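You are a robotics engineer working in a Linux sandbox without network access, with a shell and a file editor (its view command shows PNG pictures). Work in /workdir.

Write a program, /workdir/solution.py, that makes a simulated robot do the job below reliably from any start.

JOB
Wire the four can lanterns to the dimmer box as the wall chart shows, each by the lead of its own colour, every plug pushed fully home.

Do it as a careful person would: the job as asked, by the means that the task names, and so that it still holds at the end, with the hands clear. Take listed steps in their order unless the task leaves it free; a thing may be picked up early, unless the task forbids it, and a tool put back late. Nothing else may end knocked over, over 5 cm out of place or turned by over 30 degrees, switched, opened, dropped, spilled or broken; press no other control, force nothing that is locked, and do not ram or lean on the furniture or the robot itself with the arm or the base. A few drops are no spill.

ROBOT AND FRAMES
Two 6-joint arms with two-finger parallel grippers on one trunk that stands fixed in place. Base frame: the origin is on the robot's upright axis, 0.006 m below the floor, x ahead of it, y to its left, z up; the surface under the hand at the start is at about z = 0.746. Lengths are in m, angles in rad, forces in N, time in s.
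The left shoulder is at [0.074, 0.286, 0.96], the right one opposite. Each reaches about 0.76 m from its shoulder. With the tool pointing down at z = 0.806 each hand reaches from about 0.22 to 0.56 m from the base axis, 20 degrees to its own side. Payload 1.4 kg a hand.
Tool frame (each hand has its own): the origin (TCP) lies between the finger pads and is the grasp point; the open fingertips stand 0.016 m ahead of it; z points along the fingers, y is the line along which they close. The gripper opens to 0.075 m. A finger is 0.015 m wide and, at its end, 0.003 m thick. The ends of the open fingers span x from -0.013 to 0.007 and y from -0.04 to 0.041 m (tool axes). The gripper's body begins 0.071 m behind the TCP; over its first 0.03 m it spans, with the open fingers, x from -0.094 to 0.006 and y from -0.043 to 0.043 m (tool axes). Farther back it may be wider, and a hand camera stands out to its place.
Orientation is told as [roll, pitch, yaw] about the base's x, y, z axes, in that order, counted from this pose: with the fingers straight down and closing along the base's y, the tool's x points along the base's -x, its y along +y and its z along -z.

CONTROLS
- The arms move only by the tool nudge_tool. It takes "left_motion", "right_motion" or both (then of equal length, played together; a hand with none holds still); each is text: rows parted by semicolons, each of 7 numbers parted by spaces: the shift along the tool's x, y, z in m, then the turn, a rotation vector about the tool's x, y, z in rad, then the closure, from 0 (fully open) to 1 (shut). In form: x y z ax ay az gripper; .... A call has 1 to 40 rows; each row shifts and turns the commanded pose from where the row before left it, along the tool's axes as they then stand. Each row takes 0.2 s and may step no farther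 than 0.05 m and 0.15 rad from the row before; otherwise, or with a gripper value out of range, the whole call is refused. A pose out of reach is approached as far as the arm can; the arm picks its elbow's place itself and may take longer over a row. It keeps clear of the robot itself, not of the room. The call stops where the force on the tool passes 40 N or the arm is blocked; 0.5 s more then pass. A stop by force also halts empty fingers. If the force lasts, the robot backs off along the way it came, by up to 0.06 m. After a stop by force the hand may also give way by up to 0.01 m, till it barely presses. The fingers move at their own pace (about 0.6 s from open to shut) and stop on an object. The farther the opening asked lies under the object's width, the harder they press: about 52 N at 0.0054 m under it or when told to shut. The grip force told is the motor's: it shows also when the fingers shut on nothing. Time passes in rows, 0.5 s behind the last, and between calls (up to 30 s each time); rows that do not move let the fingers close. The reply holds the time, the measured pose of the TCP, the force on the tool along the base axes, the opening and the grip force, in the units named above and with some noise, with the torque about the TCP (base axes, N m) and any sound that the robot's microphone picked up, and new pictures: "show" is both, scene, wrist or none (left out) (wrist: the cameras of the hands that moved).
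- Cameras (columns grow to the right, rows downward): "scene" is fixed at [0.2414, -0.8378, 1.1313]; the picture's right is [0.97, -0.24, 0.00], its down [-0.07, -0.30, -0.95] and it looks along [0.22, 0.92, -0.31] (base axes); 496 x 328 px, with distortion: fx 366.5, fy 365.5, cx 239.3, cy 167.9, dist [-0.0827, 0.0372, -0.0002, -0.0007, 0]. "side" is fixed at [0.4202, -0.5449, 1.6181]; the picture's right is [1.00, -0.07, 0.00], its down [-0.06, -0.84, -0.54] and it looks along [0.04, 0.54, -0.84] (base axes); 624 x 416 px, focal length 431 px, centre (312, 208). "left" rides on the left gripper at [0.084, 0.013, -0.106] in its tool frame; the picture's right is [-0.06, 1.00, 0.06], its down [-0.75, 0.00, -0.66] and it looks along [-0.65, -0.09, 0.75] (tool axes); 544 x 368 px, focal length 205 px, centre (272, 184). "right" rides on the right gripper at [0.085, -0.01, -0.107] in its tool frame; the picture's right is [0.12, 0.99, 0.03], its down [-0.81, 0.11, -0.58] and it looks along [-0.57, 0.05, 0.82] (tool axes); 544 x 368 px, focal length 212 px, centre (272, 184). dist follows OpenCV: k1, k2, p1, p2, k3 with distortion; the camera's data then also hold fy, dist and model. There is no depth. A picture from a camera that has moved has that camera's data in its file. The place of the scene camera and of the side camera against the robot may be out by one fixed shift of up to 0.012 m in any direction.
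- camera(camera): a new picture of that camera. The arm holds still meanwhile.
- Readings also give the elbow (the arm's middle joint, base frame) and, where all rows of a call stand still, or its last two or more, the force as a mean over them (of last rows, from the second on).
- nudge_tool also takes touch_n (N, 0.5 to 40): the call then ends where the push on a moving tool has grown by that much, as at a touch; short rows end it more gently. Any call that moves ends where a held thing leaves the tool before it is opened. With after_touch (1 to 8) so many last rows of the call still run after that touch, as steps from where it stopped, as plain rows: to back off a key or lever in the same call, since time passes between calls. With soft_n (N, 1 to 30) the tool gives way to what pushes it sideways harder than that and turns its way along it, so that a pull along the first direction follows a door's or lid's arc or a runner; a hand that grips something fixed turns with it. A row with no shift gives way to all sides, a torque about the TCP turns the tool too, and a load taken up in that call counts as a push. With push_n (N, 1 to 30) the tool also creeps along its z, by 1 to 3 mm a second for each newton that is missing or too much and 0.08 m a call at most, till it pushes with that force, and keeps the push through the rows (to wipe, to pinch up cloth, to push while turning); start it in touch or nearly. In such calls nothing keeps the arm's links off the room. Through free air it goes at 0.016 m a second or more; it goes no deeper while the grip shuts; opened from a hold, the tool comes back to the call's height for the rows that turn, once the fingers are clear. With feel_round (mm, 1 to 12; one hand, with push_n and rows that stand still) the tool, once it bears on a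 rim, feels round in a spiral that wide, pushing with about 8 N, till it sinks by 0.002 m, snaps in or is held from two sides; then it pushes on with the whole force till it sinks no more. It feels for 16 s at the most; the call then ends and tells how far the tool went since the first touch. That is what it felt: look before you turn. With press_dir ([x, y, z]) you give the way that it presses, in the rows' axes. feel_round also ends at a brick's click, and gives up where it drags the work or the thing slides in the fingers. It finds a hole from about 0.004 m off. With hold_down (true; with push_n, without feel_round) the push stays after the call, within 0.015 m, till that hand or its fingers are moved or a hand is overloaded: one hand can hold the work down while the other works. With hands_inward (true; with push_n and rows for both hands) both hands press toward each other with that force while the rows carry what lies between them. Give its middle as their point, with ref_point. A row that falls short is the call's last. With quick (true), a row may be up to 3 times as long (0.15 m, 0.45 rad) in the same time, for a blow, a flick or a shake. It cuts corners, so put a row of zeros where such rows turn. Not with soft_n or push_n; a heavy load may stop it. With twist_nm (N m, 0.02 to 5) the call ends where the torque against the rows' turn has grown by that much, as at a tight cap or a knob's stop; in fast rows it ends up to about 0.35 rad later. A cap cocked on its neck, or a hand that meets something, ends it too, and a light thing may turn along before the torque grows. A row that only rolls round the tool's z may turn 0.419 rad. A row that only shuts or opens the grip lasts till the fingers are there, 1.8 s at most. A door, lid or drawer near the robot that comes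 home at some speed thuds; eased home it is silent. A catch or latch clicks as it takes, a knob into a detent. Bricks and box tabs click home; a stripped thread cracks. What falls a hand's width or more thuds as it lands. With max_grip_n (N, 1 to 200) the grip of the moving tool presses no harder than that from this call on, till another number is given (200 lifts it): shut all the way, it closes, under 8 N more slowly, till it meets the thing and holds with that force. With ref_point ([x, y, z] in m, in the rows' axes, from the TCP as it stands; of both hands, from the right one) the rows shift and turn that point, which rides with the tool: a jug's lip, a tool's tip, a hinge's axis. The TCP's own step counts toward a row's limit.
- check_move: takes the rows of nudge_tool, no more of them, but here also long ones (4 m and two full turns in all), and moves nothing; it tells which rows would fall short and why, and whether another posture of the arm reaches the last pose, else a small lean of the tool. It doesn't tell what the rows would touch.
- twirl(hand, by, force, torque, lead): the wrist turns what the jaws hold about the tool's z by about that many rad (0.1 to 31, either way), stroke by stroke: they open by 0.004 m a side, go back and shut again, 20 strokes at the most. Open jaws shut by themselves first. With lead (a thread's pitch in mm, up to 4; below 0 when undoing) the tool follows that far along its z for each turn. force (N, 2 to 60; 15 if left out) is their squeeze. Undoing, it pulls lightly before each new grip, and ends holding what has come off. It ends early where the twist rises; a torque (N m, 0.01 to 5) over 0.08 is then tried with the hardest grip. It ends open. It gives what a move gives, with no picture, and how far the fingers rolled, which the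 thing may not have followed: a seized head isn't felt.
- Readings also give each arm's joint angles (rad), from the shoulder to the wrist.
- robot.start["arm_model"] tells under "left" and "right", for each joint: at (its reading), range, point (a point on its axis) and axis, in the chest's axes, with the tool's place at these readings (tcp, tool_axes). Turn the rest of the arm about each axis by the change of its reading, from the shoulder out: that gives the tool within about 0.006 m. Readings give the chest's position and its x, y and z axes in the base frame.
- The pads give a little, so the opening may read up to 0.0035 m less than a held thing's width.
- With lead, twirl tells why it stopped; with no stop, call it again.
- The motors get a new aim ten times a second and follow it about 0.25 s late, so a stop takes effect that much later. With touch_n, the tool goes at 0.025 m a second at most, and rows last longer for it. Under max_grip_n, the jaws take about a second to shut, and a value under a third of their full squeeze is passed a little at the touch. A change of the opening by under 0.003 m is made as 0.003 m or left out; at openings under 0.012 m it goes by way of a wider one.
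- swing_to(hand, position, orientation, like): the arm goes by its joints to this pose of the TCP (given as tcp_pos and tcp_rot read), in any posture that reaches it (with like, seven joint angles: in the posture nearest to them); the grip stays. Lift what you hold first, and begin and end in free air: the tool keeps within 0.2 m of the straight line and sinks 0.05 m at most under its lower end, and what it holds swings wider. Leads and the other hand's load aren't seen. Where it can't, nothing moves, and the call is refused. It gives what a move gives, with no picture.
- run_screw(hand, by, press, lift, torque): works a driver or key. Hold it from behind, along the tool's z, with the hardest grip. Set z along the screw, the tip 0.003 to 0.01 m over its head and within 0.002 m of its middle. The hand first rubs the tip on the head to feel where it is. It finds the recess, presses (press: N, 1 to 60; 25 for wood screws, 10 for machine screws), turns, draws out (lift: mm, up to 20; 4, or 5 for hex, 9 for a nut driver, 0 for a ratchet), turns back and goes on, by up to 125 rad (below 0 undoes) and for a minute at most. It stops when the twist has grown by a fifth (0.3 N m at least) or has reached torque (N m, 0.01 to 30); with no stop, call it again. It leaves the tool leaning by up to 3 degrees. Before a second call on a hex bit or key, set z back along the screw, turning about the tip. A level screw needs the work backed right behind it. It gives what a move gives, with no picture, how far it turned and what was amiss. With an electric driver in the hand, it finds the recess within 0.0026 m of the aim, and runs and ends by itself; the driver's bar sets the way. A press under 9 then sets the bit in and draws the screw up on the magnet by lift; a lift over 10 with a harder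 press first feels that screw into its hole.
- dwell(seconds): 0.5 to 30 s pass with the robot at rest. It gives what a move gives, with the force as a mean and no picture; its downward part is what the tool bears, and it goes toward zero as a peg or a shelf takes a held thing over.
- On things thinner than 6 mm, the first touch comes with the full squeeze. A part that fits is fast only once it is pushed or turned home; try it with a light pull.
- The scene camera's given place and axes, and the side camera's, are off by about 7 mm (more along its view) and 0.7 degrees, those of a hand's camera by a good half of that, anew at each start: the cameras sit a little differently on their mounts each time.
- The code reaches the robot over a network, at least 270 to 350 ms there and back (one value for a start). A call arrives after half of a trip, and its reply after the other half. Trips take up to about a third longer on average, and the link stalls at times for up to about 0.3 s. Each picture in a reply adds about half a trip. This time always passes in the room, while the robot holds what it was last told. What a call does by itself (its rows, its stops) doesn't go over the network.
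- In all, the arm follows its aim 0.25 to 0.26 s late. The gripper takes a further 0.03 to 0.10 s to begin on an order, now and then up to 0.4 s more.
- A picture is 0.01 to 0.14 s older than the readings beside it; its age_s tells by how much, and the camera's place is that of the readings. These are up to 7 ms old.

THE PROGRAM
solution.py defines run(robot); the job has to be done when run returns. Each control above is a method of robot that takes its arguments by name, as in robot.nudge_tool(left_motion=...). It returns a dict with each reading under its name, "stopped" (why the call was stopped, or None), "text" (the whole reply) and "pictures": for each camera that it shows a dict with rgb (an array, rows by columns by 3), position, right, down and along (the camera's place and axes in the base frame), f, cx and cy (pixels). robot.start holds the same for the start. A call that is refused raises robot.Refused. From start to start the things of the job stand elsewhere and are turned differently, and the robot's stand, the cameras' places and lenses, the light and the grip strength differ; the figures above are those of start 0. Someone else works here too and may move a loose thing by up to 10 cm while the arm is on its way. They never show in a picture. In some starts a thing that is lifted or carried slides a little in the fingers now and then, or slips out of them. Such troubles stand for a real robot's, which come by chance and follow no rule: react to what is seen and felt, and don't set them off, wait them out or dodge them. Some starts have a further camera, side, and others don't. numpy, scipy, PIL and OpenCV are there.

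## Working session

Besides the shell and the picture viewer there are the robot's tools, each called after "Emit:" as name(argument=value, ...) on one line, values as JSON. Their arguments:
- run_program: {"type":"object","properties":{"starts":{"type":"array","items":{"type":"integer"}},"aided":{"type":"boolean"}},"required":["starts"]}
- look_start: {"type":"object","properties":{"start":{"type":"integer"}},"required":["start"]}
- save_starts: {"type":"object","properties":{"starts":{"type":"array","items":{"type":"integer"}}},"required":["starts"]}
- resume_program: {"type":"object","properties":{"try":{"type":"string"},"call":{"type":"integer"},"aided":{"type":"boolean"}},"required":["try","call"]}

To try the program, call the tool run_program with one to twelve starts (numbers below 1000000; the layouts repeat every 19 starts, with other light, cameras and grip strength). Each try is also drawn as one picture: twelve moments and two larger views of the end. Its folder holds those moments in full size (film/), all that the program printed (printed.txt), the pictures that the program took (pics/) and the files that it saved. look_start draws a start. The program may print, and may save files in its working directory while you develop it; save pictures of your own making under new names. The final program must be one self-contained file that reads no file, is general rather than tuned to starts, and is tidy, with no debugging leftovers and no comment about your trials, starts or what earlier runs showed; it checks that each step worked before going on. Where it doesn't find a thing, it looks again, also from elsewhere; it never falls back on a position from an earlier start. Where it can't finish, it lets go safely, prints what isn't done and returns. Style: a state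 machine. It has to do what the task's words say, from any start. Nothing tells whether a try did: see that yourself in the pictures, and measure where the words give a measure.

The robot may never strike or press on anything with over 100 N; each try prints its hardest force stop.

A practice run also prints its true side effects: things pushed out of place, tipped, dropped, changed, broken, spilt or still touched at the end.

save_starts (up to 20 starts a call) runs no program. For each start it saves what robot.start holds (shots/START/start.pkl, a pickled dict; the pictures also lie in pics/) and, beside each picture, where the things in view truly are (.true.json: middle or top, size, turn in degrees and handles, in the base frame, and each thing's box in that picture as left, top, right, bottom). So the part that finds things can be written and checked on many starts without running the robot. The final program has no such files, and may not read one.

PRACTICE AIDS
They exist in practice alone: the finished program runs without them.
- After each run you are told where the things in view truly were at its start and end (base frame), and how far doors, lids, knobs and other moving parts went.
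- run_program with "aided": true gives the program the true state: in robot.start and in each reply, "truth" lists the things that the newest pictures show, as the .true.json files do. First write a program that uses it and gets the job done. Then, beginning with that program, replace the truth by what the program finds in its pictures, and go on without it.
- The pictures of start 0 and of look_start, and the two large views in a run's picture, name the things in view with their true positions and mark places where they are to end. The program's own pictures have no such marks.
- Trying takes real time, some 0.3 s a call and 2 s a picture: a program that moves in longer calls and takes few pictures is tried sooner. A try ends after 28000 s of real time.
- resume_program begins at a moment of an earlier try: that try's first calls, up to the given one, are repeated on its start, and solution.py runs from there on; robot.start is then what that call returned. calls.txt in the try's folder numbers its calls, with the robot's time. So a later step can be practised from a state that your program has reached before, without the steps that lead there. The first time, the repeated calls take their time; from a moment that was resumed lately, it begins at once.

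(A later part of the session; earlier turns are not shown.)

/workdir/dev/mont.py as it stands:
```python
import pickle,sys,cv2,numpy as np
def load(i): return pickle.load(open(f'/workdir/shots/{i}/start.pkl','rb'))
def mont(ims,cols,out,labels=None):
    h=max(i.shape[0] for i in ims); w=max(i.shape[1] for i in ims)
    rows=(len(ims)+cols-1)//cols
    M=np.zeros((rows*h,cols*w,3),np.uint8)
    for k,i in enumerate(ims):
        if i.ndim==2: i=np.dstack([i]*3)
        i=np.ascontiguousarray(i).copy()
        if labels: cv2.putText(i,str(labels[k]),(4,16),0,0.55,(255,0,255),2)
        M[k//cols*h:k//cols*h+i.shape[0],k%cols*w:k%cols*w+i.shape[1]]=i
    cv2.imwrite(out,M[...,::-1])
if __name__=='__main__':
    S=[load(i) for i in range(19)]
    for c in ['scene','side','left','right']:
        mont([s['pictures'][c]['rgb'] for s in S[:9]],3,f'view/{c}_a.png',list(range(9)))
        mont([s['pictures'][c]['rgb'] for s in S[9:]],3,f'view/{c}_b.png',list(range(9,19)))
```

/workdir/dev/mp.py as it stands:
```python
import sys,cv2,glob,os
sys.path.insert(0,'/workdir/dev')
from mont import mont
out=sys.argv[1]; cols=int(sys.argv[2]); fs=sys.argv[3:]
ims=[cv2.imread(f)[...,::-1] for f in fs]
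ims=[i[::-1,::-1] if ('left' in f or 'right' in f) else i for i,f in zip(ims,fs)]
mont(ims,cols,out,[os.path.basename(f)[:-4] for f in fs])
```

View /workdir/view/m.png

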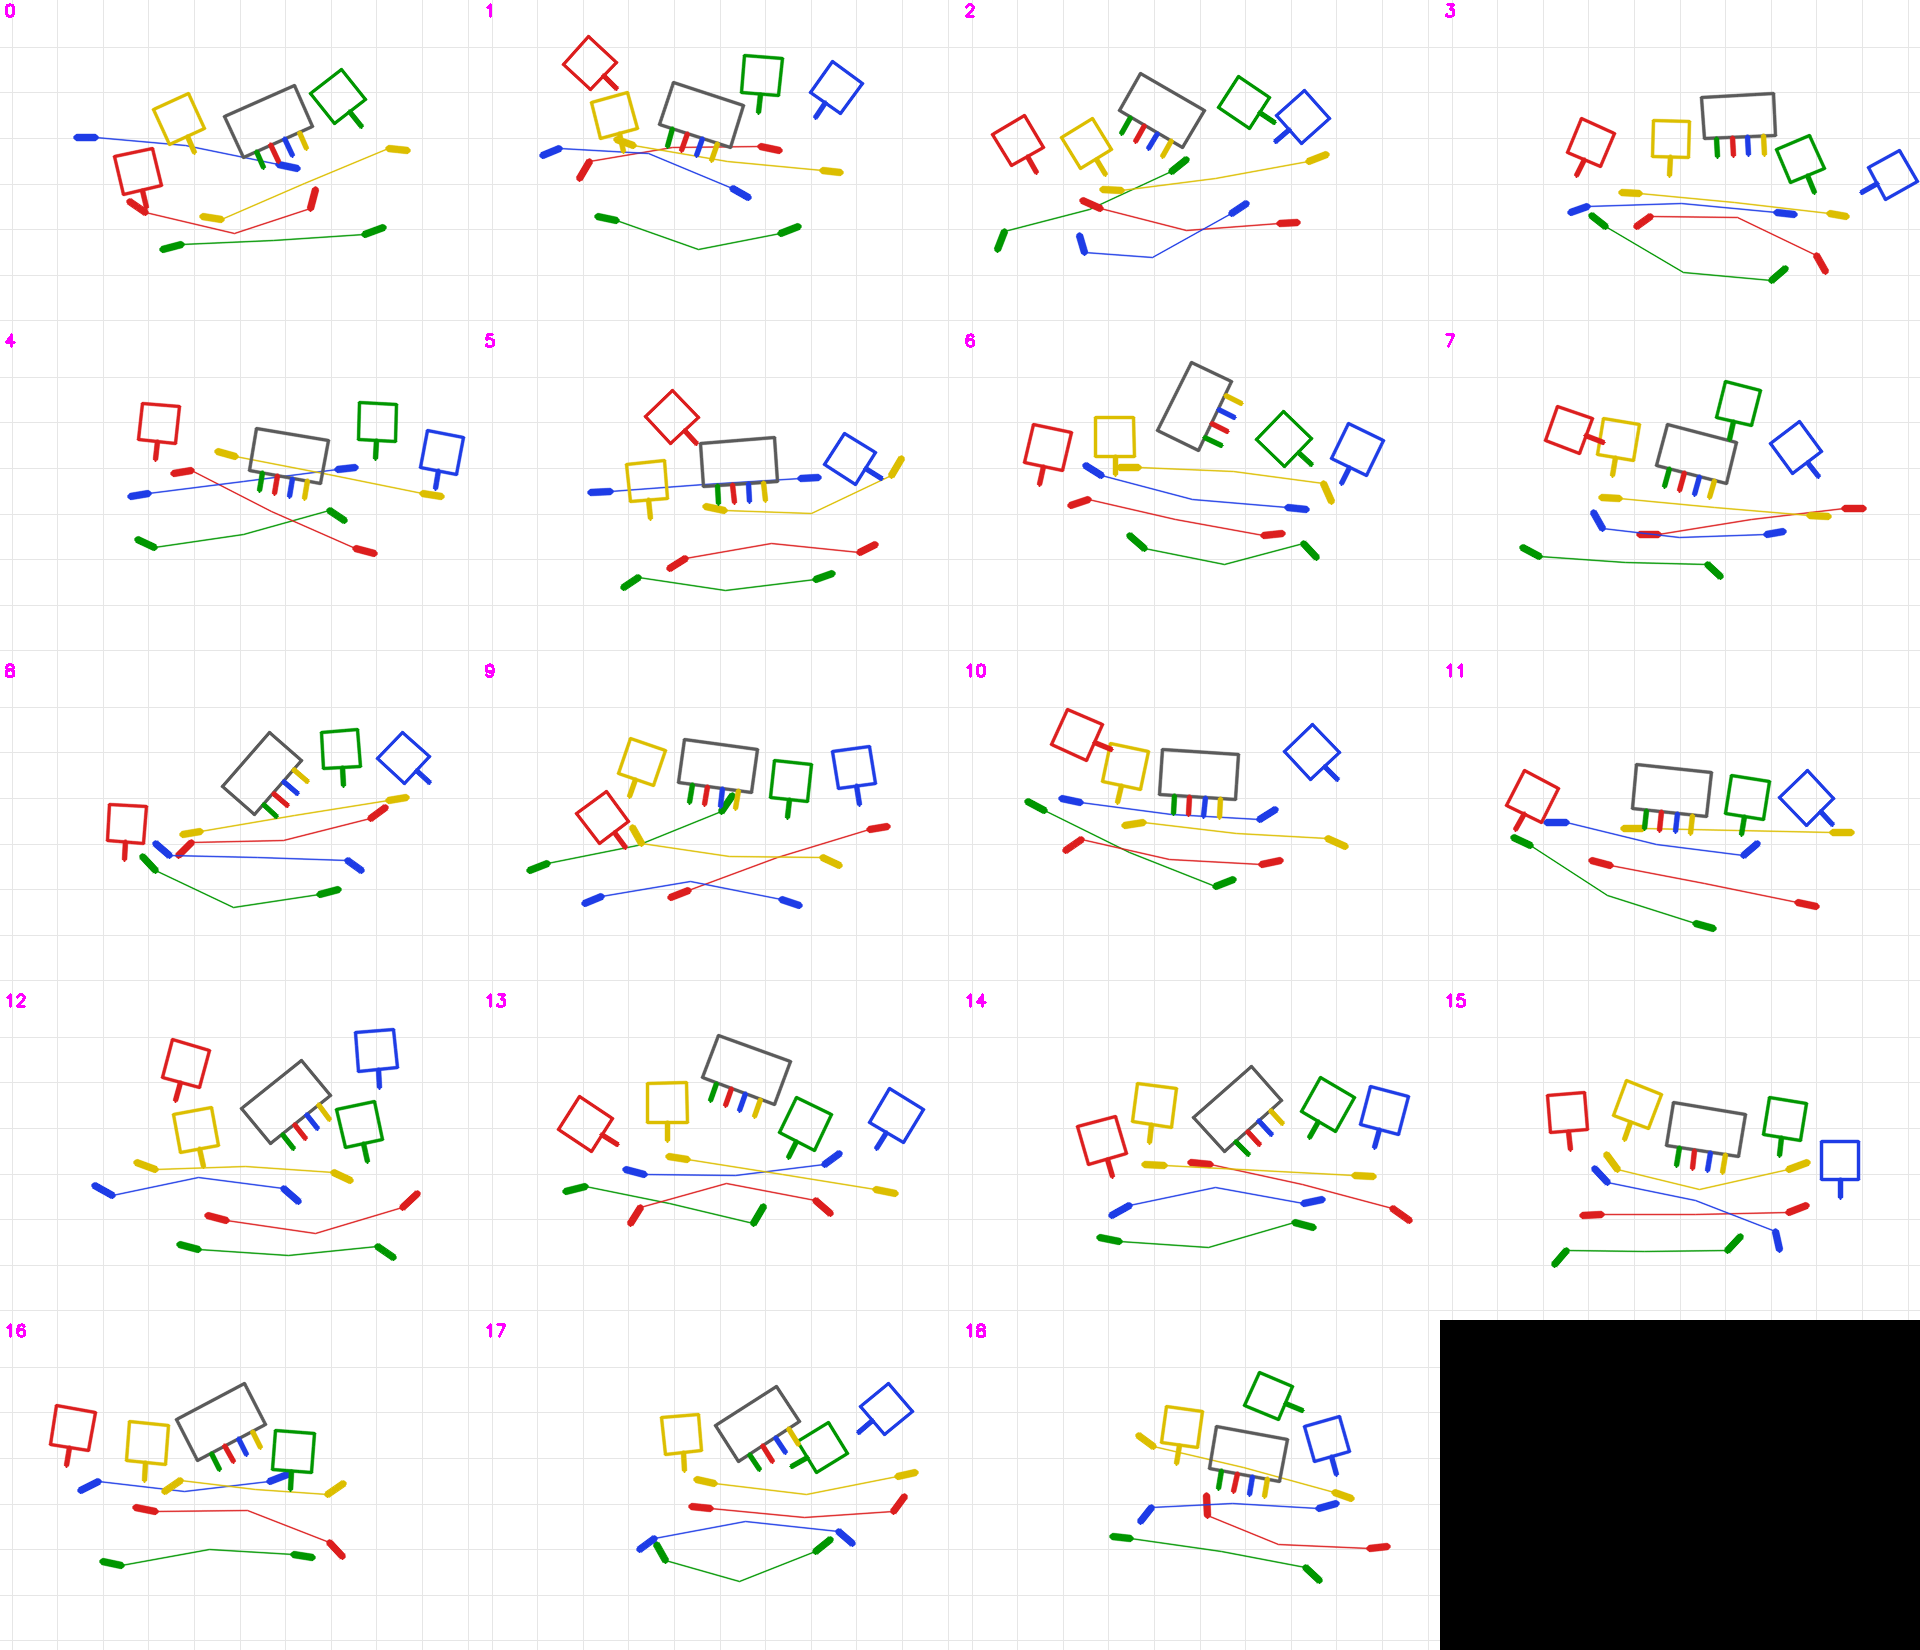

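```bash
cd /workdir; cat > dev/xl.py <<'E'
"""experiment helpers"""
import numpy as np, time, os, pickle
from scipy.spatial.transform import Rotation as Rot
np.set_printoptions(precision=4,suppress=True,linewidth=200)
R0=np.diag([-1.,1,-1])
def rot(rpy): return Rot.from_euler('xyz',rpy).as_matrix()@R0
def rpy(R): return Rot.from_matrix(R@R0).as_euler('xyz')
def rv(R): return Rot.from_matrix(R).as_rotvec()
def ex(v): return Rot.from_rotvec(v).as_matrix()
LOG=[]
class Hand:
    def __init__(s,robot,h):
        s.robot=robot;s.h=h;s.r=robot.start
        s.g=1.0 if s.r[h+'_grip_force']>5 else max(0,1-s.r[h+'_width']/0.075)
    @property
    def p(s): return np.array(s.r[s.h+'_tcp_pos'])
    @property
    def R(s): return rot(s.r[s.h+'_tcp_rot'])
    @property
    def F(s): return np.array(s.r[s.h+'_wrist_force'])
    def rows(s,rows,show='none',**k):
        txt=';'.join(' '.join('%.5f'%v for v in r) for r in rows)
        s.r=s.robot.nudge_tool(**{s.h+'_motion':txt},show=show,**k)
        LOG.append((s.h,rows,k,s.r))
        x=s.extra()
        if x: print('   !',x)
        return s.r
    def extra(s):
        std=('time_s','left_','right_','chest','left joints','right joints','pictures')
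        return [l for l in s.r['text'].split('\n') if not l.startswith(std) or l.split(':')[0].split('_',1)[-1] not in ('s','tcp_pos','tcp_rot','wrist_force','moment','width','grip_force','joint angles','elbow') and l.startswith(('left_','right_'))]
    def delta(s,d,w=(0,0,0),g=None,step=0.03,astep=0.1,n=None,hold=0,**k):
        if g is not None: s.g=g
        d=np.array(d,float);w=np.array(w,float)
        n=n or int(max(np.linalg.norm(d)/step,np.linalg.norm(w)/astep))+1
        rows=[];Rc=s.R
        for i in range(n):
            rows.append([*(Rc.T@d/n),*(w/n),s.g]); Rc=Rc@ex(w/n)
        rows+=[[0]*6+[s.g]]*hold
        return s.rows(rows,**k)
    def go(s,p,R,it=1,tol=0.001,show='none',**k):
        if np.ndim(R)==1: R=rot(R)
        for i in range(it):
            e=np.array(p)-s.p; w=rv(s.R.T@R)
            if i and np.linalg.norm(e)<tol and np.linalg.norm(w)<0.02: break
            r=s.delta(e,w,**k)
        if show!='none': return s.look()
        return s.r
    def look(s,cam=None):
        r=s.robot.camera(camera=cam or s.h); LOG.append((s.h,'look',s.r,r)); return r
    def grip(s,g,**k): return s.delta([0,0,0],g=g,hold=1,**k)
    def say(s,t=''):
        print(t,s.h,'t',s.r['time_s'],'p',s.p,'rpy',s.r[s.h+'_tcp_rot'],'F',s.F,'w',s.r[s.h+'_width'],'gf',s.r[s.h+'_grip_force'])
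def things(r,name): return [t for t in r['truth'] if t['name']==name]
def save(): pickle.dump(LOG,open('log.pkl','wb'))
E
cat > solution.py <<'E'
import sys; sys.path.insert(0,'/workdir/dev')
from xl import *
def run(robot):
    H=Hand(robot,'right'); L=Hand(robot,'left')
    L.go([0.25,0.35,1.0],[0,0,0])
    H.go([0.36,-0.15,0.82],[0,-0.8,0]); H.say()
    for ax in range(3):
        for sg in (1,-1):
            out=[]
            for i in range(10):
                d=np.zeros(3);d[ax]=0.002*sg
                p0=H.p;H.delta(d); out.append(H.p-p0)
            print(ax,sg); print(np.round(np.array(out).T*1000,1)); H.say()
    # lantern by the rim
    H.go([0.36,-0.28,0.98],[0,0,0],g=0.6)
    H.go([0.501,-0.279+0.033,0.95],[0,0,0],it=3,show='wrist'); H.say()
    H.go([0.501,-0.279+0.033,0.895],[0,0,0],it=2,show='wrist',step=0.01); H.say()
    H.grip(1); H.say('grip')
    H.delta([0,0,0.04],step=0.005,hold=3,show='both'); H.say('lift'); print(things(H.r,'blue can lantern'))
    H.delta([0,0,-0.01],step=0.005,hold=3,show='both'); H.say('lift'); print(things(H.r,'blue can lantern'))
    H.delta([0,-0.1,0.0],[0,0,0.9],step=0.01,hold=3,show='both'); H.say('mv'); print(things(H.r,'blue can lantern'))
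    H.delta([0,0,-0.032],step=0.005,hold=3,show='both'); H.say('down'); print(things(H.r,'blue can lantern'))
    H.grip(0.6); H.delta([0,0,0.08],show='both'); print(things(H.r,'blue can lantern'))
    save()
E
```

```text
(no output)
```

Emit:
run_program(starts=[11], aided=true)

```text
start 11: the program ran to its end; ended at 96 s after 77 calls; force stops 1, the hardest at 163 N; side effects: none; picture: runs/006_start11/film.png
truly, at the start (base frame, m): green lead middle [0.288, 0.159, 0.748]; green plug middle [0.405, 0.346, 0.751], turned -137.0 degrees; green plug middle [0.22, -0.054, 0.751], turned -100.0 degrees; red lead middle [0.313, -0.053, 0.748]; red plug middle [0.359, 0.172, 0.751], turned -40.0 degrees; red plug middle [0.268, -0.279, 0.751], turned -55.0 degrees; blue lead middle [0.398, 0.051, 0.748]; blue plug middle [0.448, 0.271, 0.751], turned -100.0 degrees; blue plug middle [0.388, -0.155, 0.751], turned -102.0 degrees; yellow lead middle [0.43, -0.126, 0.748]; yellow plug middle [0.435, 0.104, 0.751], turned -112.0 degrees; yellow plug middle [0.425, -0.356, 0.751], turned -105.0 degrees; green can lantern middle [0.503, -0.148, 0.83], turned -99.0 degrees; dimmer box middle [0.517, 0.018, 0.784], turned -96.0 degrees; blue can lantern middle [0.501, -0.279, 0.83], turned -46.0 degrees; red can lantern middle [0.504, 0.323, 0.83], turned -117.0 degrees
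truly, at the end (base frame, m): green lead middle [0.288, 0.159, 0.748]; green plug middle [0.405, 0.346, 0.751], turned -137.0 degrees; green plug middle [0.22, -0.054, 0.751], turned -100.0 degrees; red lead middle [0.313, -0.053, 0.748]; red plug middle [0.359, 0.172, 0.751], turned -40.0 degrees; red plug middle [0.268, -0.279, 0.751], turned -55.0 degrees; blue lead middle [0.398, 0.051, 0.748]; blue plug middle [0.448, 0.271, 0.751], turned -100.0 degrees; blue plug middle [0.388, -0.155, 0.751], turned -102.0 degrees; yellow lead middle [0.43, -0.126, 0.748]; yellow plug middle [0.435, 0.104, 0.751], turned -112.0 degrees; yellow plug middle [0.425, -0.356, 0.751], turned -105.0 degrees; blue can lantern middle [0.502, -0.279, 0.83], turned -47.0 degrees; green can lantern middle [0.503, -0.148, 0.83], turned -99.0 degrees; red can lantern middle [0.504, 0.323, 0.83], turned -117.0 degrees; dimmer box middle [0.517, 0.018, 0.784], turned -96.0 degrees
w 1 (row 1: joint 4 at its end (1 is at the shoulder); short by 0.017 m and 0.0 rad)']
 right t 73.6 p [ 0.4646 -0.2578  0.9531] rpy [0.0, 0.019, 0.014] F [-7.6 -1.3 -2.9] w 0.0305 gf 0.0
 right t 78.6 p [ 0.4793 -0.2509  0.9269] rpy [-0.028, 0.064, -0.003] F [-10.2  -1.9  20.6] w 0.0308 gf 0.7
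   ! ['left_mean force: [0.94, -0.24, 1.28]', 'right_mean force: [-9.83, -2.75, 20.99]']
grip right t 80.5 p [ 0.4799 -0.249   0.928 ] rpy [-0.028, 0.061, 0.005] F [-9.4 -2.7 22. ] w 0.0 gf 42.3
   ! ['left_mean force: [0.91, 0.12, 1.3]', 'right_mean force: [-10.32, -0.98, 7.97]']
lift right t 83.9 p [ 0.4944 -0.2367  0.9322] rpy [0.026, 0.014, 0.002] F [-10.6  -0.8   7.8] w 0.0 gf 42.7
[{'name': 'blue can lantern', 'centre': [0.51, -0.27, 0.834], 'size': [0.084, 0.084, 0.169], 'yaw': -46.0, 'tilt': 8, 'foot_top_z': [0.745, 0.924]}]
   ! ['left_mean force: [1.21, -0.17, 1.24]', 'right_mean force: [1.43, -0.3, 16.92]']
lift right t 86.2 p [ 0.4943 -0.2365  0.9317] rpy [0.026, 0.012, 0.002] F [ 1.2 -0.3 16.3] w 0.0 gf 42.2
[{'name': 'blue can lantern', 'centre': [0.51, -0.27, 0.834], 'size': [0.084, 0.084, 0.169], 'yaw': -46.0, 'tilt': 8, 'foot_top_z': [0.745, 0.924]}]
   ! ['stops so far: 1, the hardest at 163 N', 'stopped in row 11 (right hand): the force on the tool passed its limit at 163 N (the readings are from after the stop); the commanded pose is now the measured one']
mv right t 89.3 p [ 0.509  -0.2851  0.9144] rpy [0.101, 0.043, -0.646] F [4.  0.4 1.3] w 0.0 gf 0.1
[{'name': 'blue can lantern', 'centre': [0.502, -0.279, 0.83], 'size': [0.084, 0.084, 0.169], 'yaw': -47.0, 'tilt': 0, 'foot_top_z': [0.745, 0.915]}]
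   ! ['left_mean force: [0.31, -0.13, -0.13]', 'right_mean force: [4.39, -0.51, 12.98]', 'stops so far: 1, the hardest at 163 N']
down right t 92.5 p [ 0.5087 -0.2848  0.9112] rpy [0.119, 0.016, -0.639] F [ 4.4  0.5 12.2] w 0.0 gf 0.0
[{'name': 'blue can lantern', 'centre': [0.502, -0.279, 0.83], 'size': [0.084, 0.084, 0.169], 'yaw': -47.0, 'tilt': 0, 'foot_top_z': [0.745, 0.915]}]
   ! ['left_mean force: [-0.08, -0.15, 0.07]', 'right_mean force: [1.72, -0.11, 12.38]', 'stops so far: 1, the hardest at 163 N']
   ! ['right hand out of reach, approached as far as the arm can: row 3 (row 3: joint 4 at its end (1 is at the shoulder); short by 0.028 m and 0.0 rad)', 'stops so far: 1, the hardest at 163 N']
[{'name': 'blue can lantern', 'centre': [0.502, -0.279, 0.83], 'size': [0.084, 0.084, 0.169], 'yaw': -47.0, 'tilt': 0, 'foot_top_z': [0.745, 0.915]}]
```

```bash
cd /workdir; d=$(ls -d runs/* | tail -1); echo $d; cut -c1-260 $d/printed.txt; python3 dev/mp.py view/m.png 4 $(ls $d/pics/*.png | grep -v 000_)
```

```text
runs/006_start11
 right t 4.9 p [ 0.3468 -0.1515  0.8141] rpy [-0.017, -0.728, 0.017] F [0.1 1.7 0.9] w 0.0751 gf 0.0
0 1
[[13.7  0.4  0.3  0.6  1.3  1.1  3.4  1.7  1.9  2.3]
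 [ 6.8 -2.  -1.5 -1.7 -1.7  0.2 -0.1 -0.8 -0.6  0.9]
 [ 8.4 -0.7 -1.9 -1.3  0.1 -1.1  1.9 -0.6  0.9 -0.3]]
 right t 15.4 p [ 0.3735 -0.152   0.8195] rpy [-0.009, -0.791, 0.0] F [-3.3 -1.3  1.3] w 0.0751 gf 0.0
0 -1
[[ 0.1 -0.2 -0.5 -0.2 -2.1 -1.7 -3.7 -1.1 -1.6 -1.8]
 [-0.2  0.3  0.4  0.8 -1.5  0.1 -0.3  0.9 -0.3  0.9]
 [-0.2  0.1  0.   0.1 -1.6 -0.9 -2.1  0.8  0.3 -0.3]]
 right t 26.0 p [ 0.3607 -0.1509  0.8157] rpy [-0.01, -0.777, 0.017] F [ 3.6  0.7 -2.4] w 0.0751 gf 0.0
1 1
[[-0.3 -1.4 -0.4 -1.  -0.4 -0.5  1.6 -0.1  0.7 -0.3]
 [ 1.6  1.9  1.3  2.   0.5  1.7  3.   2.   2.9  1.2]
 [ 0.2  0.   0.1  0.1  0.2  0.6  1.9  0.6  1.6 -0.5]]
 right t 36.2 p [ 0.3586 -0.1328  0.8205] rpy [0.014, -0.798, 0.0] F [-2.4 -3.4  1.4] w 0.0751 gf 0.1
1 -1
[[ 0.   0.4  0.4  0.1  1.   0.9 -1.3 -0.8 -0.6  0.9]
 [-0.1 -0.8 -0.8 -0.2 -1.9 -2.  -3.8 -2.2 -3.5 -1.5]
 [ 0.  -0.2  0.   0.   0.1 -0.1 -1.9 -1.1 -1.2  0.4]]
 right t 46.7 p [ 0.3596 -0.1496  0.8165] rpy [-0.016, -0.787, 0.003] F [ 1.7  3.6 -1.6] w 0.0751 gf 0.0
2 1
[[ 0.3  1.2 -0.3 -0.5 -1.2 -0.8 -0.5 -1.4 -1.5  0. ]
 [ 0.6  0.7 -0.3 -0.2 -0.9 -0.7 -0.3 -1.1 -1.   0.1]
 [ 2.6  2.8  1.4  2.1 -0.3  1.5  2.1  0.   1.2  1.7]]
 right t 57.0 p [ 0.3549 -0.1527  0.8316] rpy [-0.016, -0.787, 0.005] F [-0.4  0.3 -3.3] w 0.0751 gf 0.0
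2 -1
[[-0.3  0.   0.4  1.6  1.   1.3  1.   0.6  1.2  0.4]
 [-0.2  0.   0.3  0.8  0.7  0.9  0.7  0.7  0.6  0.5]
 [-0.2 -0.1  0.1  0.8 -0.2 -0.5 -1.6 -0.9 -1.2 -2. ]]
 right t 67.3 p [ 0.3621 -0.1477  0.8258] rpy [0.007, -0.808, -0.012] F [-0.6  1.2  2.9] w 0.0751 gf 0.1
   ! ['right hand out of reach, approached as far as the arm can: row 4 (row 4: joint 4 at its end (1 is at the shoulder); short by 0.007 m and 0.0 rad)']
   ! ['right hand out of reach, approached as far as the arm can: row 1 (row 1: joint 4 at its end (1 is at the shoulder); short by 0.017 m and 0.0 rad)']
   ! ['right hand out of reach, approached as far as the arm can: row 1 (row 1: joint 4 at its end (1 is at the shoulder); short by 0.017 m and 0.0 rad)']
 right t 73.6 p [ 0.4646 -0.2578  0.9531] rpy [0.0, 0.019, 0.014] F [-7.6 -1.3 -2.9] w 0.0305 gf 0.0
 right t 78.6 p [ 0.4793 -0.2509  0.9269] rpy [-0.028, 0.064, -0.003] F [-10.2  -1.9  20.6] w 0.0308 gf 0.7
   ! ['left_mean force: [0.94, -0.24, 1.28]', 'right_mean force: [-9.83, -2.75, 20.99]']
grip right t 80.5 p [ 0.4799 -0.249   0.928 ] rpy [-0.028, 0.061, 0.005] F [-9.4 -2.7 22. ] w 0.0 gf 42.3
   ! ['left_mean force: [0.91, 0.12, 1.3]', 'right_mean force: [-10.32, -0.98, 7.97]']
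lift right t 83.9 p [ 0.4944 -0.2367  0.9322] rpy [0.026, 0.014, 0.002] F [-10.6  -0.8   7.8] w 0.0 gf 42.7
[{'name': 'blue can lantern', 'centre': [0.51, -0.27, 0.834], 'size': [0.084, 0.084, 0.169], 'yaw': -46.0, 'tilt': 8, 'foot_top_z': [0.745, 0.924]}]
   ! ['left_mean force: [1.21, -0.17, 1.24]', 'right_mean force: [1.43, -0.3, 16.92]']
lift right t 86.2 p [ 0.4943 -0.2365  0.9317] rpy [0.026, 0.012, 0.002] F [ 1.2 -0.3 16.3] w 0.0 gf 42.2
[{'name': 'blue can lantern', 'centre': [0.51, -0.27, 0.834], 'size': [0.084, 0.084, 0.169], 'yaw': -46.0, 'tilt': 8, 'foot_top_z': [0.745, 0.924]}]
   ! ['stops so far: 1, the hardest at 163 N', 'stopped in row 11 (right hand): the force on the tool passed its limit at 163 N (the readings are from after the stop); the commanded pose is now the measured one']
mv right t 89.3 p [ 0.509  -0.2851  0.9144] rpy [0.101, 0.043, -0.646] F [4.  0.4 1.3] w 0.0 gf 0.1
[{'name': 'blue can lantern', 'centre': [0.502, -0.279, 0.83], 'size': [0.084, 0.084, 0.169], 'yaw': -47.0, 'tilt': 0, 'foot_top_z': [0.745, 0.915]}]
   ! ['left_mean force: [0.31, -0.13, -0.13]', 'right_mean force: [4.39, -0.51, 12.98]', 'stops so far: 1, the hardest at 163 N']
down right t 92.5 p [ 0.5087 -0.2848  0.9112] rpy [0.119, 0.016, -0.639] F [ 4.4  0.5 12.2] w 0.0 gf 0.0
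[{'name': 'blue can lantern', 'centre': [0.502, -0.279, 0.83], 'size': [0.084, 0.084, 0.169], 'yaw': -47.0, 'tilt': 0, 'foot_top_z': [0.745, 0.915]}]
   ! ['left_mean force: [-0.08, -0.15, 0.07]', 'right_mean force: [1.72, -0.11, 12.38]', 'stops so far: 1, the hardest at 163 N']
   ! ['right hand out of reach, approached as far as the arm can: row 3 (row 3: joint 4 at its end (1 is at the shoulder); short by 0.028 m and 0.0 rad)', 'stops so far: 1, the hardest at 163 N']
[{'name': 'blue can lantern', 'centre': [0.502, -0.279, 0.83], 'size': [0.084, 0.084, 0.169], 'yaw': -47.0, 'tilt': 0, 'foot_top_z': [0.745, 0.915]}]
```

View /workdir/view/m.png

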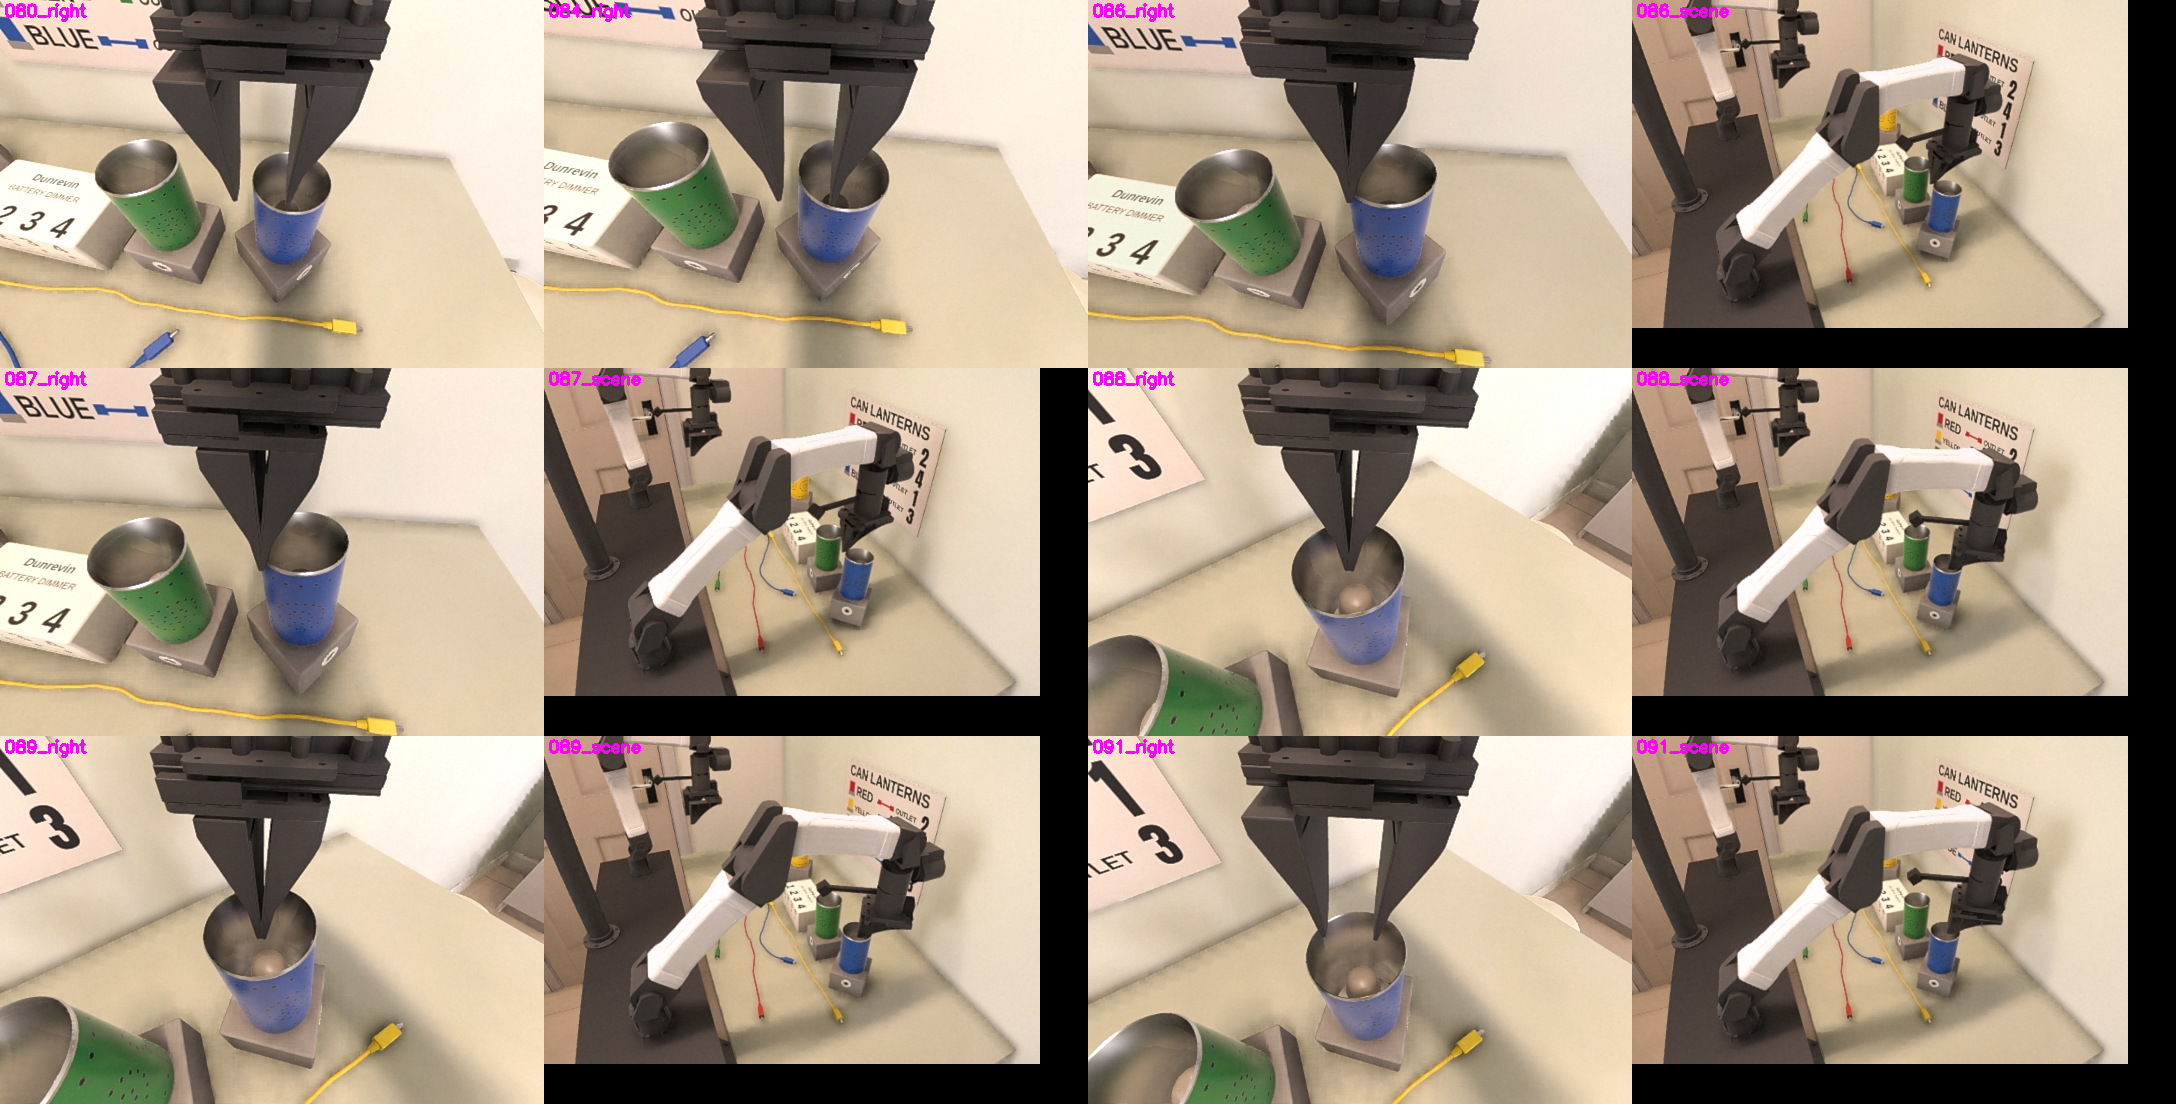

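```bash
cd /workdir; cat > /tmp/a.py <<'E'
import sys; sys.path.insert(0,'dev')
from xl import *
from mont import load
np.set_printoptions(precision=4,suppress=True,linewidth=200)
def fk(m,q):
    R=np.eye(3);t=np.zeros(3);P=[];A=[]
    for i in range(7):
        a=np.array(m['axis'][i]);p=np.array(m['point'][i])
        P.append(R@p+t);A.append(R@a)
        if i==2: continue
        a=a/np.linalg.norm(a)
        Ri=ex(a*(q[i]-m['at'][i])); t=t+R@(p-Ri@p); R=R@Ri
    return R@np.array(m['tcp'])+t,R@np.array(m['tool_axes']).T,np.array(P),np.array(A)
for st in (0,11):
  for h in ('left','right'):
    s=load(st);m=s['arm_model'][h]
    p,R,P,A=fk(m,[0,0,0,np.pi/2,0,np.pi/2,0])
    print(h,p,R.T.ravel());print(np.hstack([P,A]))
    if st==0: print(rot(s[h+'_tcp_rot']).T.ravel(),np.ravel(m['tool_axes']))
L=pickle.load(open('runs/006_start11/log.pkl','rb'))
m=load(11)['arm_model']['right']
for e in L[1::8]:
    r=e[3]
    if 'right_tcp_pos' not in r: continue
    p,R,_,_=fk(m,r['right_joint angles'])
    print(p+r['chest position']-r['right_tcp_pos'],rv(R.T@rot(r['right_tcp_rot'])),r['right_joint angles'])
for e in L[-12:]:
    r=e[3]
    if 'right_tcp_pos' not in r: continue
    p,R,P,A=fk(m,r['right_joint angles'])
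    J=np.hstack([np.cross(A,p-P),A])
    print(r['right_joint angles'],J@np.r_[r['right_wrist_force'],r['right_moment']])
E
python3 /tmp/a.py
```

```text
left [0.5653 0.3    0.2801] [-0.      0.0001 -1.      0.      1.      0.0001  1.     -0.     -0.    ]
[[ 0.06    0.3    -0.0409  0.      0.     -1.    ]
 [ 0.0799  0.3     0.      0.      1.      0.    ]
 [ 0.0799  0.3     0.      0.      0.      0.    ]
 [ 0.08    0.2999  0.264   0.      1.      0.    ]
 [ 0.325   0.3     0.324   0.      1.     -0.    ]
 [ 0.3991  0.3     0.3635  0.0001 -0.      1.    ]
 [ 0.4343  0.3     0.3241 -1.      0.      0.    ]]
[-0.9999  0.014   0.007   0.0139  0.9999 -0.01   -0.0071 -0.0099 -0.9999] [-0.9999  0.0136  0.0068  0.0135  0.9999 -0.0102 -0.0069 -0.0101 -0.9999]
right [ 0.5653 -0.3     0.28  ] [ 0.      0.0002 -1.     -0.0002  1.      0.0002  1.      0.0001 -0.0001]
[[ 0.06   -0.3    -0.0409  0.      0.      1.    ]
 [ 0.08   -0.2999  0.     -0.0001  1.      0.    ]
 [ 0.08   -0.2999  0.      0.      0.      0.    ]
 [ 0.08   -0.2999  0.264  -0.0001  1.      0.    ]
 [ 0.325  -0.3     0.324  -0.0001  1.      0.    ]
 [ 0.399  -0.3     0.3635 -0.      0.0001 -1.    ]
 [ 0.4343 -0.3     0.324   1.      0.0001 -0.0001]]
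[-0.9997 -0.005  -0.025  -0.0051  1.      0.003   0.025   0.0031 -0.9997] [-0.9997 -0.0052 -0.0253 -0.0053  1.      0.0041  0.0252  0.0042 -0.9997]
left [0.5653 0.3    0.2801] [ 0.0001 -0.0001 -1.      0.      1.     -0.      1.     -0.0001  0.0001]
[[ 0.06    0.3    -0.0409  0.      0.     -1.    ]
 [ 0.08    0.3     0.      0.      1.      0.    ]
 [ 0.08    0.3     0.      0.      0.      0.    ]
 [ 0.08    0.3     0.264   0.      1.     -0.    ]
 [ 0.325   0.3     0.324   0.      1.      0.    ]
 [ 0.399   0.3     0.3635 -0.      0.0001  1.    ]
 [ 0.4343  0.3001  0.3241 -1.      0.0001 -0.0001]]
right [ 0.5653 -0.3     0.2802] [ 0.0002 -0.0001 -1.     -0.0001  1.     -0.0001  1.      0.0001  0.0002]
[[ 0.06   -0.3    -0.0409  0.      0.      1.    ]
 [ 0.08   -0.2999  0.     -0.      1.      0.    ]
 [ 0.08   -0.2999  0.      0.      0.      0.    ]
 [ 0.08   -0.3     0.264  -0.      1.     -0.    ]
 [ 0.325  -0.2999  0.3241 -0.      1.     -0.    ]
 [ 0.399  -0.3     0.3636  0.0002  0.     -1.    ]
 [ 0.4343 -0.3     0.3241  1.      0.0001  0.0002]]
[-0.0001 -0.0002 -0.0004] [-0.0016 -0.0002 -0.0009] [0.623, 0.126, 0.0, 2.566, -0.173, 1.976, 0.482]
[-0.0001  0.0003 -0.0006] [ 0.0008 -0.0012  0.0012] [0.59, 0.161, 0.0, 2.543, -0.253, 1.981, 0.442]
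[ 0.0005 -0.0001 -0.0002] [ 0.0001 -0.0008 -0.0001] [0.59, 0.168, 0.0, 2.541, -0.255, 1.981, 0.436]
[0.0003 0.0006 0.    ] [0.0018 0.0009 0.0009] [0.634, 0.152, 0.0, 2.564, -0.255, 1.995, 0.469]
[0.0008 0.0006 0.0007] [ 0.0014  0.0038 -0.0003] [0.663, 0.155, 0.0, 2.541, -0.243, 2.018, 0.497]
[0.0003 0.0003 0.0002] [0.0007 0.0007 0.0008] [0.623, 0.15, 0.0, 2.564, -0.25, 2.009, 0.469]
[ 0.0003 -0.0002 -0.0004] [-0.001  -0.0017 -0.0001] [0.621, 0.089, 0.0, 2.567, -0.195, 2.007, 0.468]
[0.0004 0.0001 0.    ] [-0.0005  0.0004 -0.0001] [0.621, 0.084, 0.0, 2.564, -0.202, 2.007, 0.468]
[ 0.0001  0.0008 -0.0005] [ 0.0003 -0.0003  0.0001] [0.096, 0.789, 0.0, 0.838, 1.534, 1.569, 0.082]
[ 0.0007 -0.0001 -0.0004] [0.0009 0.0014 0.0005] [-0.061, 0.913, 0.0, 0.778, 1.429, 1.463, 0.588]
[0.096, 0.789, 0.0, 0.838, 1.534, 1.569, 0.082] [-0.1603  1.1625  0.      2.049   1.6858  0.1584 -0.0909]
[0.106, 0.918, 0.0, 0.71, 1.569, 1.58, 0.108] [-0.729  -3.6858  0.     -0.3806  2.4457  0.4229 -0.1231]
[0.112, 0.948, 0.0, 0.665, 1.595, 1.592, 0.115] [-0.3105 -7.7957  0.     -1.7849  3.8229  0.3986 -0.0819]
[0.117, 0.949, 0.0, 0.656, 1.599, 1.592, 0.112] [-0.6569 -8.6148  0.     -2.4098  3.5196  0.3412 -0.1342]
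[0.122, 1.005, 0.0, 0.525, 1.623, 1.543, 0.12] [ 0.4022 -2.9659  0.      0.2748  2.9084 -0.1376 -0.1042]
[0.122, 0.995, 0.0, 0.546, 1.609, 1.543, 0.12] [-0.1761 -6.8533  0.     -3.4096  0.4739 -0.0277 -0.0235]
[-0.061, 0.913, 0.0, 0.778, 1.429, 1.463, 0.588] [ 0.0809 -0.7536  0.     -1.1222 -0.917  -0.0657  0.1615]
[-0.059, 0.859, 0.0, 0.885, 1.346, 1.463, 0.583] [ 0.0662 -5.5796  0.     -3.8926 -0.8971 -0.3697  0.2551]
[-0.058, 0.852, 0.0, 0.885, 1.349, 1.44, 0.579] [-0.0269 -4.9884  0.     -2.8857 -0.1053 -0.415   0.111 ]
[-0.056, 0.93, 0.0, 0.654, 1.52, 1.463, 0.579] [ 0.0888 -0.5925  0.     -0.5667 -0.3372 -0.1643  0.0803]
```

```bash
cd /workdir; cat > dev/kin.py <<'E'
import numpy as np
from scipy.spatial.transform import Rotation as Rot
def Rz(a): c,s=np.cos(a),np.sin(a); return np.array([[c,-s,0],[s,c,0],[0,0,1.]])
def Ry(a): c,s=np.cos(a),np.sin(a); return np.array([[c,0,s],[0,1.,0],[-s,0,c]])
def Rx(a): c,s=np.cos(a),np.sin(a); return np.array([[1.,0,0],[0,c,-s],[0,s,c]])
TOOL=np.array([[0,0,1.],[0,1,0],[-1,0,0]])
SG={'left':-1,'right':1}
LO=np.array([-2.583,-1.536,0.035,-1.536,0.035,-2.059]);HI=np.array([3.019,2.059,3.054,1.536,3.107,2.059])
def q6(q): return np.delete(np.array(q),2)
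def fk(h,q):
    s=SG[h]; P=[];A=[]
    p=np.array([0.06,-0.3*s,0.96]);R=Rz(s*q[0]);P.append(p);A.append([0,0,s])
    p=p+R@[0.02,0,0];P.append(p);A.append(R[:,1]);R=R@Ry(q[1])
    p=p+R@[0,0,0.264];P.append(p);A.append(R[:,1]);R=R@Ry(q[2]-np.pi/2)
    p=p+R@[0.245,0,0.06];P.append(p);A.append(R[:,1]);R=R@Ry(q[3])
    p=p+R@[0.074,0,0];P.append(p);A.append(-s*R[:,2]);R=R@Rz(-s*(q[4]-np.pi/2))
    P.append(p);A.append(s*R[:,0]);R=R@Rx(s*q[5])
    p=p+R@[0.1663,0,-0.044]
    return p,R@TOOL,np.array(P),np.array(A)
def jac(h,q):
    p,R,P,A=fk(h,q); return np.hstack([np.cross(A,p-P),A]).T
def ik(h,p,R):
    s=SG[h]; M=R@TOOL.T
    W=p-M@[0.1663,0,-0.044]-[0.06,-0.3*s,0.96]
    a=np.arctan2(W[1],W[0]); N=Rz(-a)@M
    yaw=np.arcsin(np.clip(N[1,0],-1,1)); pit=np.arctan2(-N[2,0],N[0,0]); roll=np.arctan2(-N[1,2],N[1,1])
    x=np.hypot(W[0],W[1])-0.02-0.074*np.cos(pit); z=W[2]+0.074*np.sin(pit)
    l1=0.264;l2=np.hypot(.245,.06);d=np.hypot(x,z)
    c=(d*d-l1*l1-l2*l2)/(2*l1*l2)
    if abs(c)>1: return None
    e=np.arccos(c); q1=np.arctan2(x,z)-np.arctan2(l2*np.sin(e),l1+l2*c)
    q2=e+np.arctan2(.06,.245)
    return np.array([s*a,q1,q2,pit-q1-(q2-np.pi/2),np.pi/2-s*yaw,s*roll])
def margin(h,p,R):
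    q=ik(h,np.array(p),R)
    return -9 if q is None else min((q-LO).min(),(HI-q).min())
E
cat > /tmp/a.py <<'E'
import sys; sys.path.insert(0,'dev')
from xl import *
from kin import *
from mont import load
np.set_printoptions(precision=2,suppress=True,linewidth=200)
s=load(11);h='right'
p=np.array(s[h+'_tcp_pos']);R=rot(s[h+'_tcp_rot'])
L=pickle.load(open('runs/006_start11/log.pkl','rb'))
D=[];T=[]
for e in L[1:62]:
    for r in e[1]: p=p+R@r[:3];R=R@ex(r[3:6])
    r=e[3];q=q6(r[h+' angles'.replace(' ','_joint ')])
    qc=ik(h,p,R); tau=-jac(h,q).T@np.r_[r['right_wrist_force'],r['right_moment']]
    D.append(qc-q);T.append(tau)
D=np.array(D);T=np.array(T)
for i in range(0,61,2): print(np.round(D[i]*1000),T[i])
for j in range(6): print(j,np.polyfit(D[2:,j],T[2:,j],1),np.corrcoef(D[2:,j],T[2:,j])[0,1])
E
python3 /tmp/a.py
```

```text
[ -6.   6.  13. -95.  23. -23.] [-0.5   0.36  0.61  0.26  0.29 -0.07]
[ -6.  11.   2. -19.  12. -11.] [-0.02  0.06 -0.68 -0.4  -0.02  0.04]
[ -6.  12. -10. -17.   7. -12.] [-0.41 -0.12 -0.86 -0.49  0.19  0.03]
[ -8.  11. -16. -17.   1. -12.] [-0.12 -0.2  -1.31 -0.73  0.01  0.07]
[ -7.  12. -14. -17.  -4. -11.] [ 0.09 -0.08 -1.05 -0.59 -0.15  0.02]
[ -8.  15. -13. -17.  -9. -12.] [-0.03 -0.14 -1.11 -0.63 -0.05  0.04]
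[ -2.   4.  -2. -17.  -4.  -5.] [-0.41  0.07 -0.12 -0.11  0.17 -0.  ]
[  3.  -6.  10. -17.   1.   1.] [ 0.07  0.27  1.01  0.51  0.   -0.02]
[ 10. -16.  13. -14.   7.   8.] [-0.03  0.1   0.74  0.35  0.06  0.03]
[  8. -19.  14. -14.  12.  10.] [ 0.16  0.07  1.18  0.6   0.02 -0.01]
[ 10. -20.  15. -13.  18.  12.] [ 0.26 -0.29  0.68  0.39 -0.    0.03]
[  9. -13.   4.  -5.  21.  13.] [ 0.31  0.16  0.74  0.35 -0.09  0.05]
[ 8. -5. -7.  3. 20. 11.] [ 0.45 -0.67 -0.6  -0.27 -0.13  0.13]
[ 12.   3. -18.   8.  20.  14.] [ 0.57 -0.49 -1.23 -0.61 -0.26  0.16]
[ 11.  11. -18.  13.  19.  13.] [ 0.63 -0.29 -1.16 -0.58 -0.3   0.13]
[ 12.  16. -18.  14.  21.  13.] [ 0.51 -0.07 -1.16 -0.61 -0.3   0.19]
[ 2.  8. -7.  6. 12.  3.] [ 0.53  0.14 -0.32 -0.18 -0.28  0.08]
[-6. -0.  3. -1.  6. -7.] [-0.08  0.17  0.24  0.11  0.06 -0.02]
[ -6.  -8.  14.  -9.  -2. -10.] [-0.72  0.38  0.96  0.49  0.33 -0.17]
[ -8. -16.  13. -17.  -9. -13.] [-0.61 -0.07  0.86  0.46  0.39 -0.16]
[ -6. -18.  14. -17. -10. -10.] [-0.74 -0.04  0.93  0.49  0.44 -0.2 ]
[ -6. -15.   6.   6.  -8. -10.] [-0.23  0.13  0.93  0.54  0.15 -0.16]
[ -6. -15.  -0.  13.  -8.  -9.] [-0.9  -0.5   0.04  0.14  0.55 -0.22]
[ -6. -19.  -6.  14.  -8.  -9.] [-0.67 -0.93 -0.63 -0.18  0.44 -0.15]
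[ -4. -20. -12.  14.  -8.  -9.] [-0.32 -0.78 -0.67 -0.22  0.25 -0.1 ]
[ -6. -18. -16.  14.  -8.  -9.] [-0.14 -0.91 -0.89 -0.3   0.19 -0.07]
[ -4.  -4.  -9. -10.  -8.  -9.] [-0.35 -0.65 -0.99 -0.46  0.21 -0.06]
[ -6.  11.  -3. -20.  -8.  -9.] [-0.17 -0.33 -1.12 -0.62  0.01  0.04]
[ -4.  16.   3. -22.  -8.  -9.] [-0.22  0.43  0.24  0.04  0.01 -0.02]
[ -4.  15.   7. -20.  -8.  -9.] [-0.31  0.41  0.01 -0.08  0.03 -0.05]
[ -4.  13.  12. -21.  -8.  -9.] [-0.39  0.89  0.85  0.34  0.06 -0.07]
0 [38.46 -0.07] 0.7066316630195679
1 [12.22 -0.08] 0.39214779996944565
2 [72.36  0.  ] 0.9367984584243799
3 [-5.85 -0.1 ] -0.17792621871953238
4 [-11.71   0.08] -0.6205941706949846
5 [6.53 0.  ] 0.6313883400001022
```

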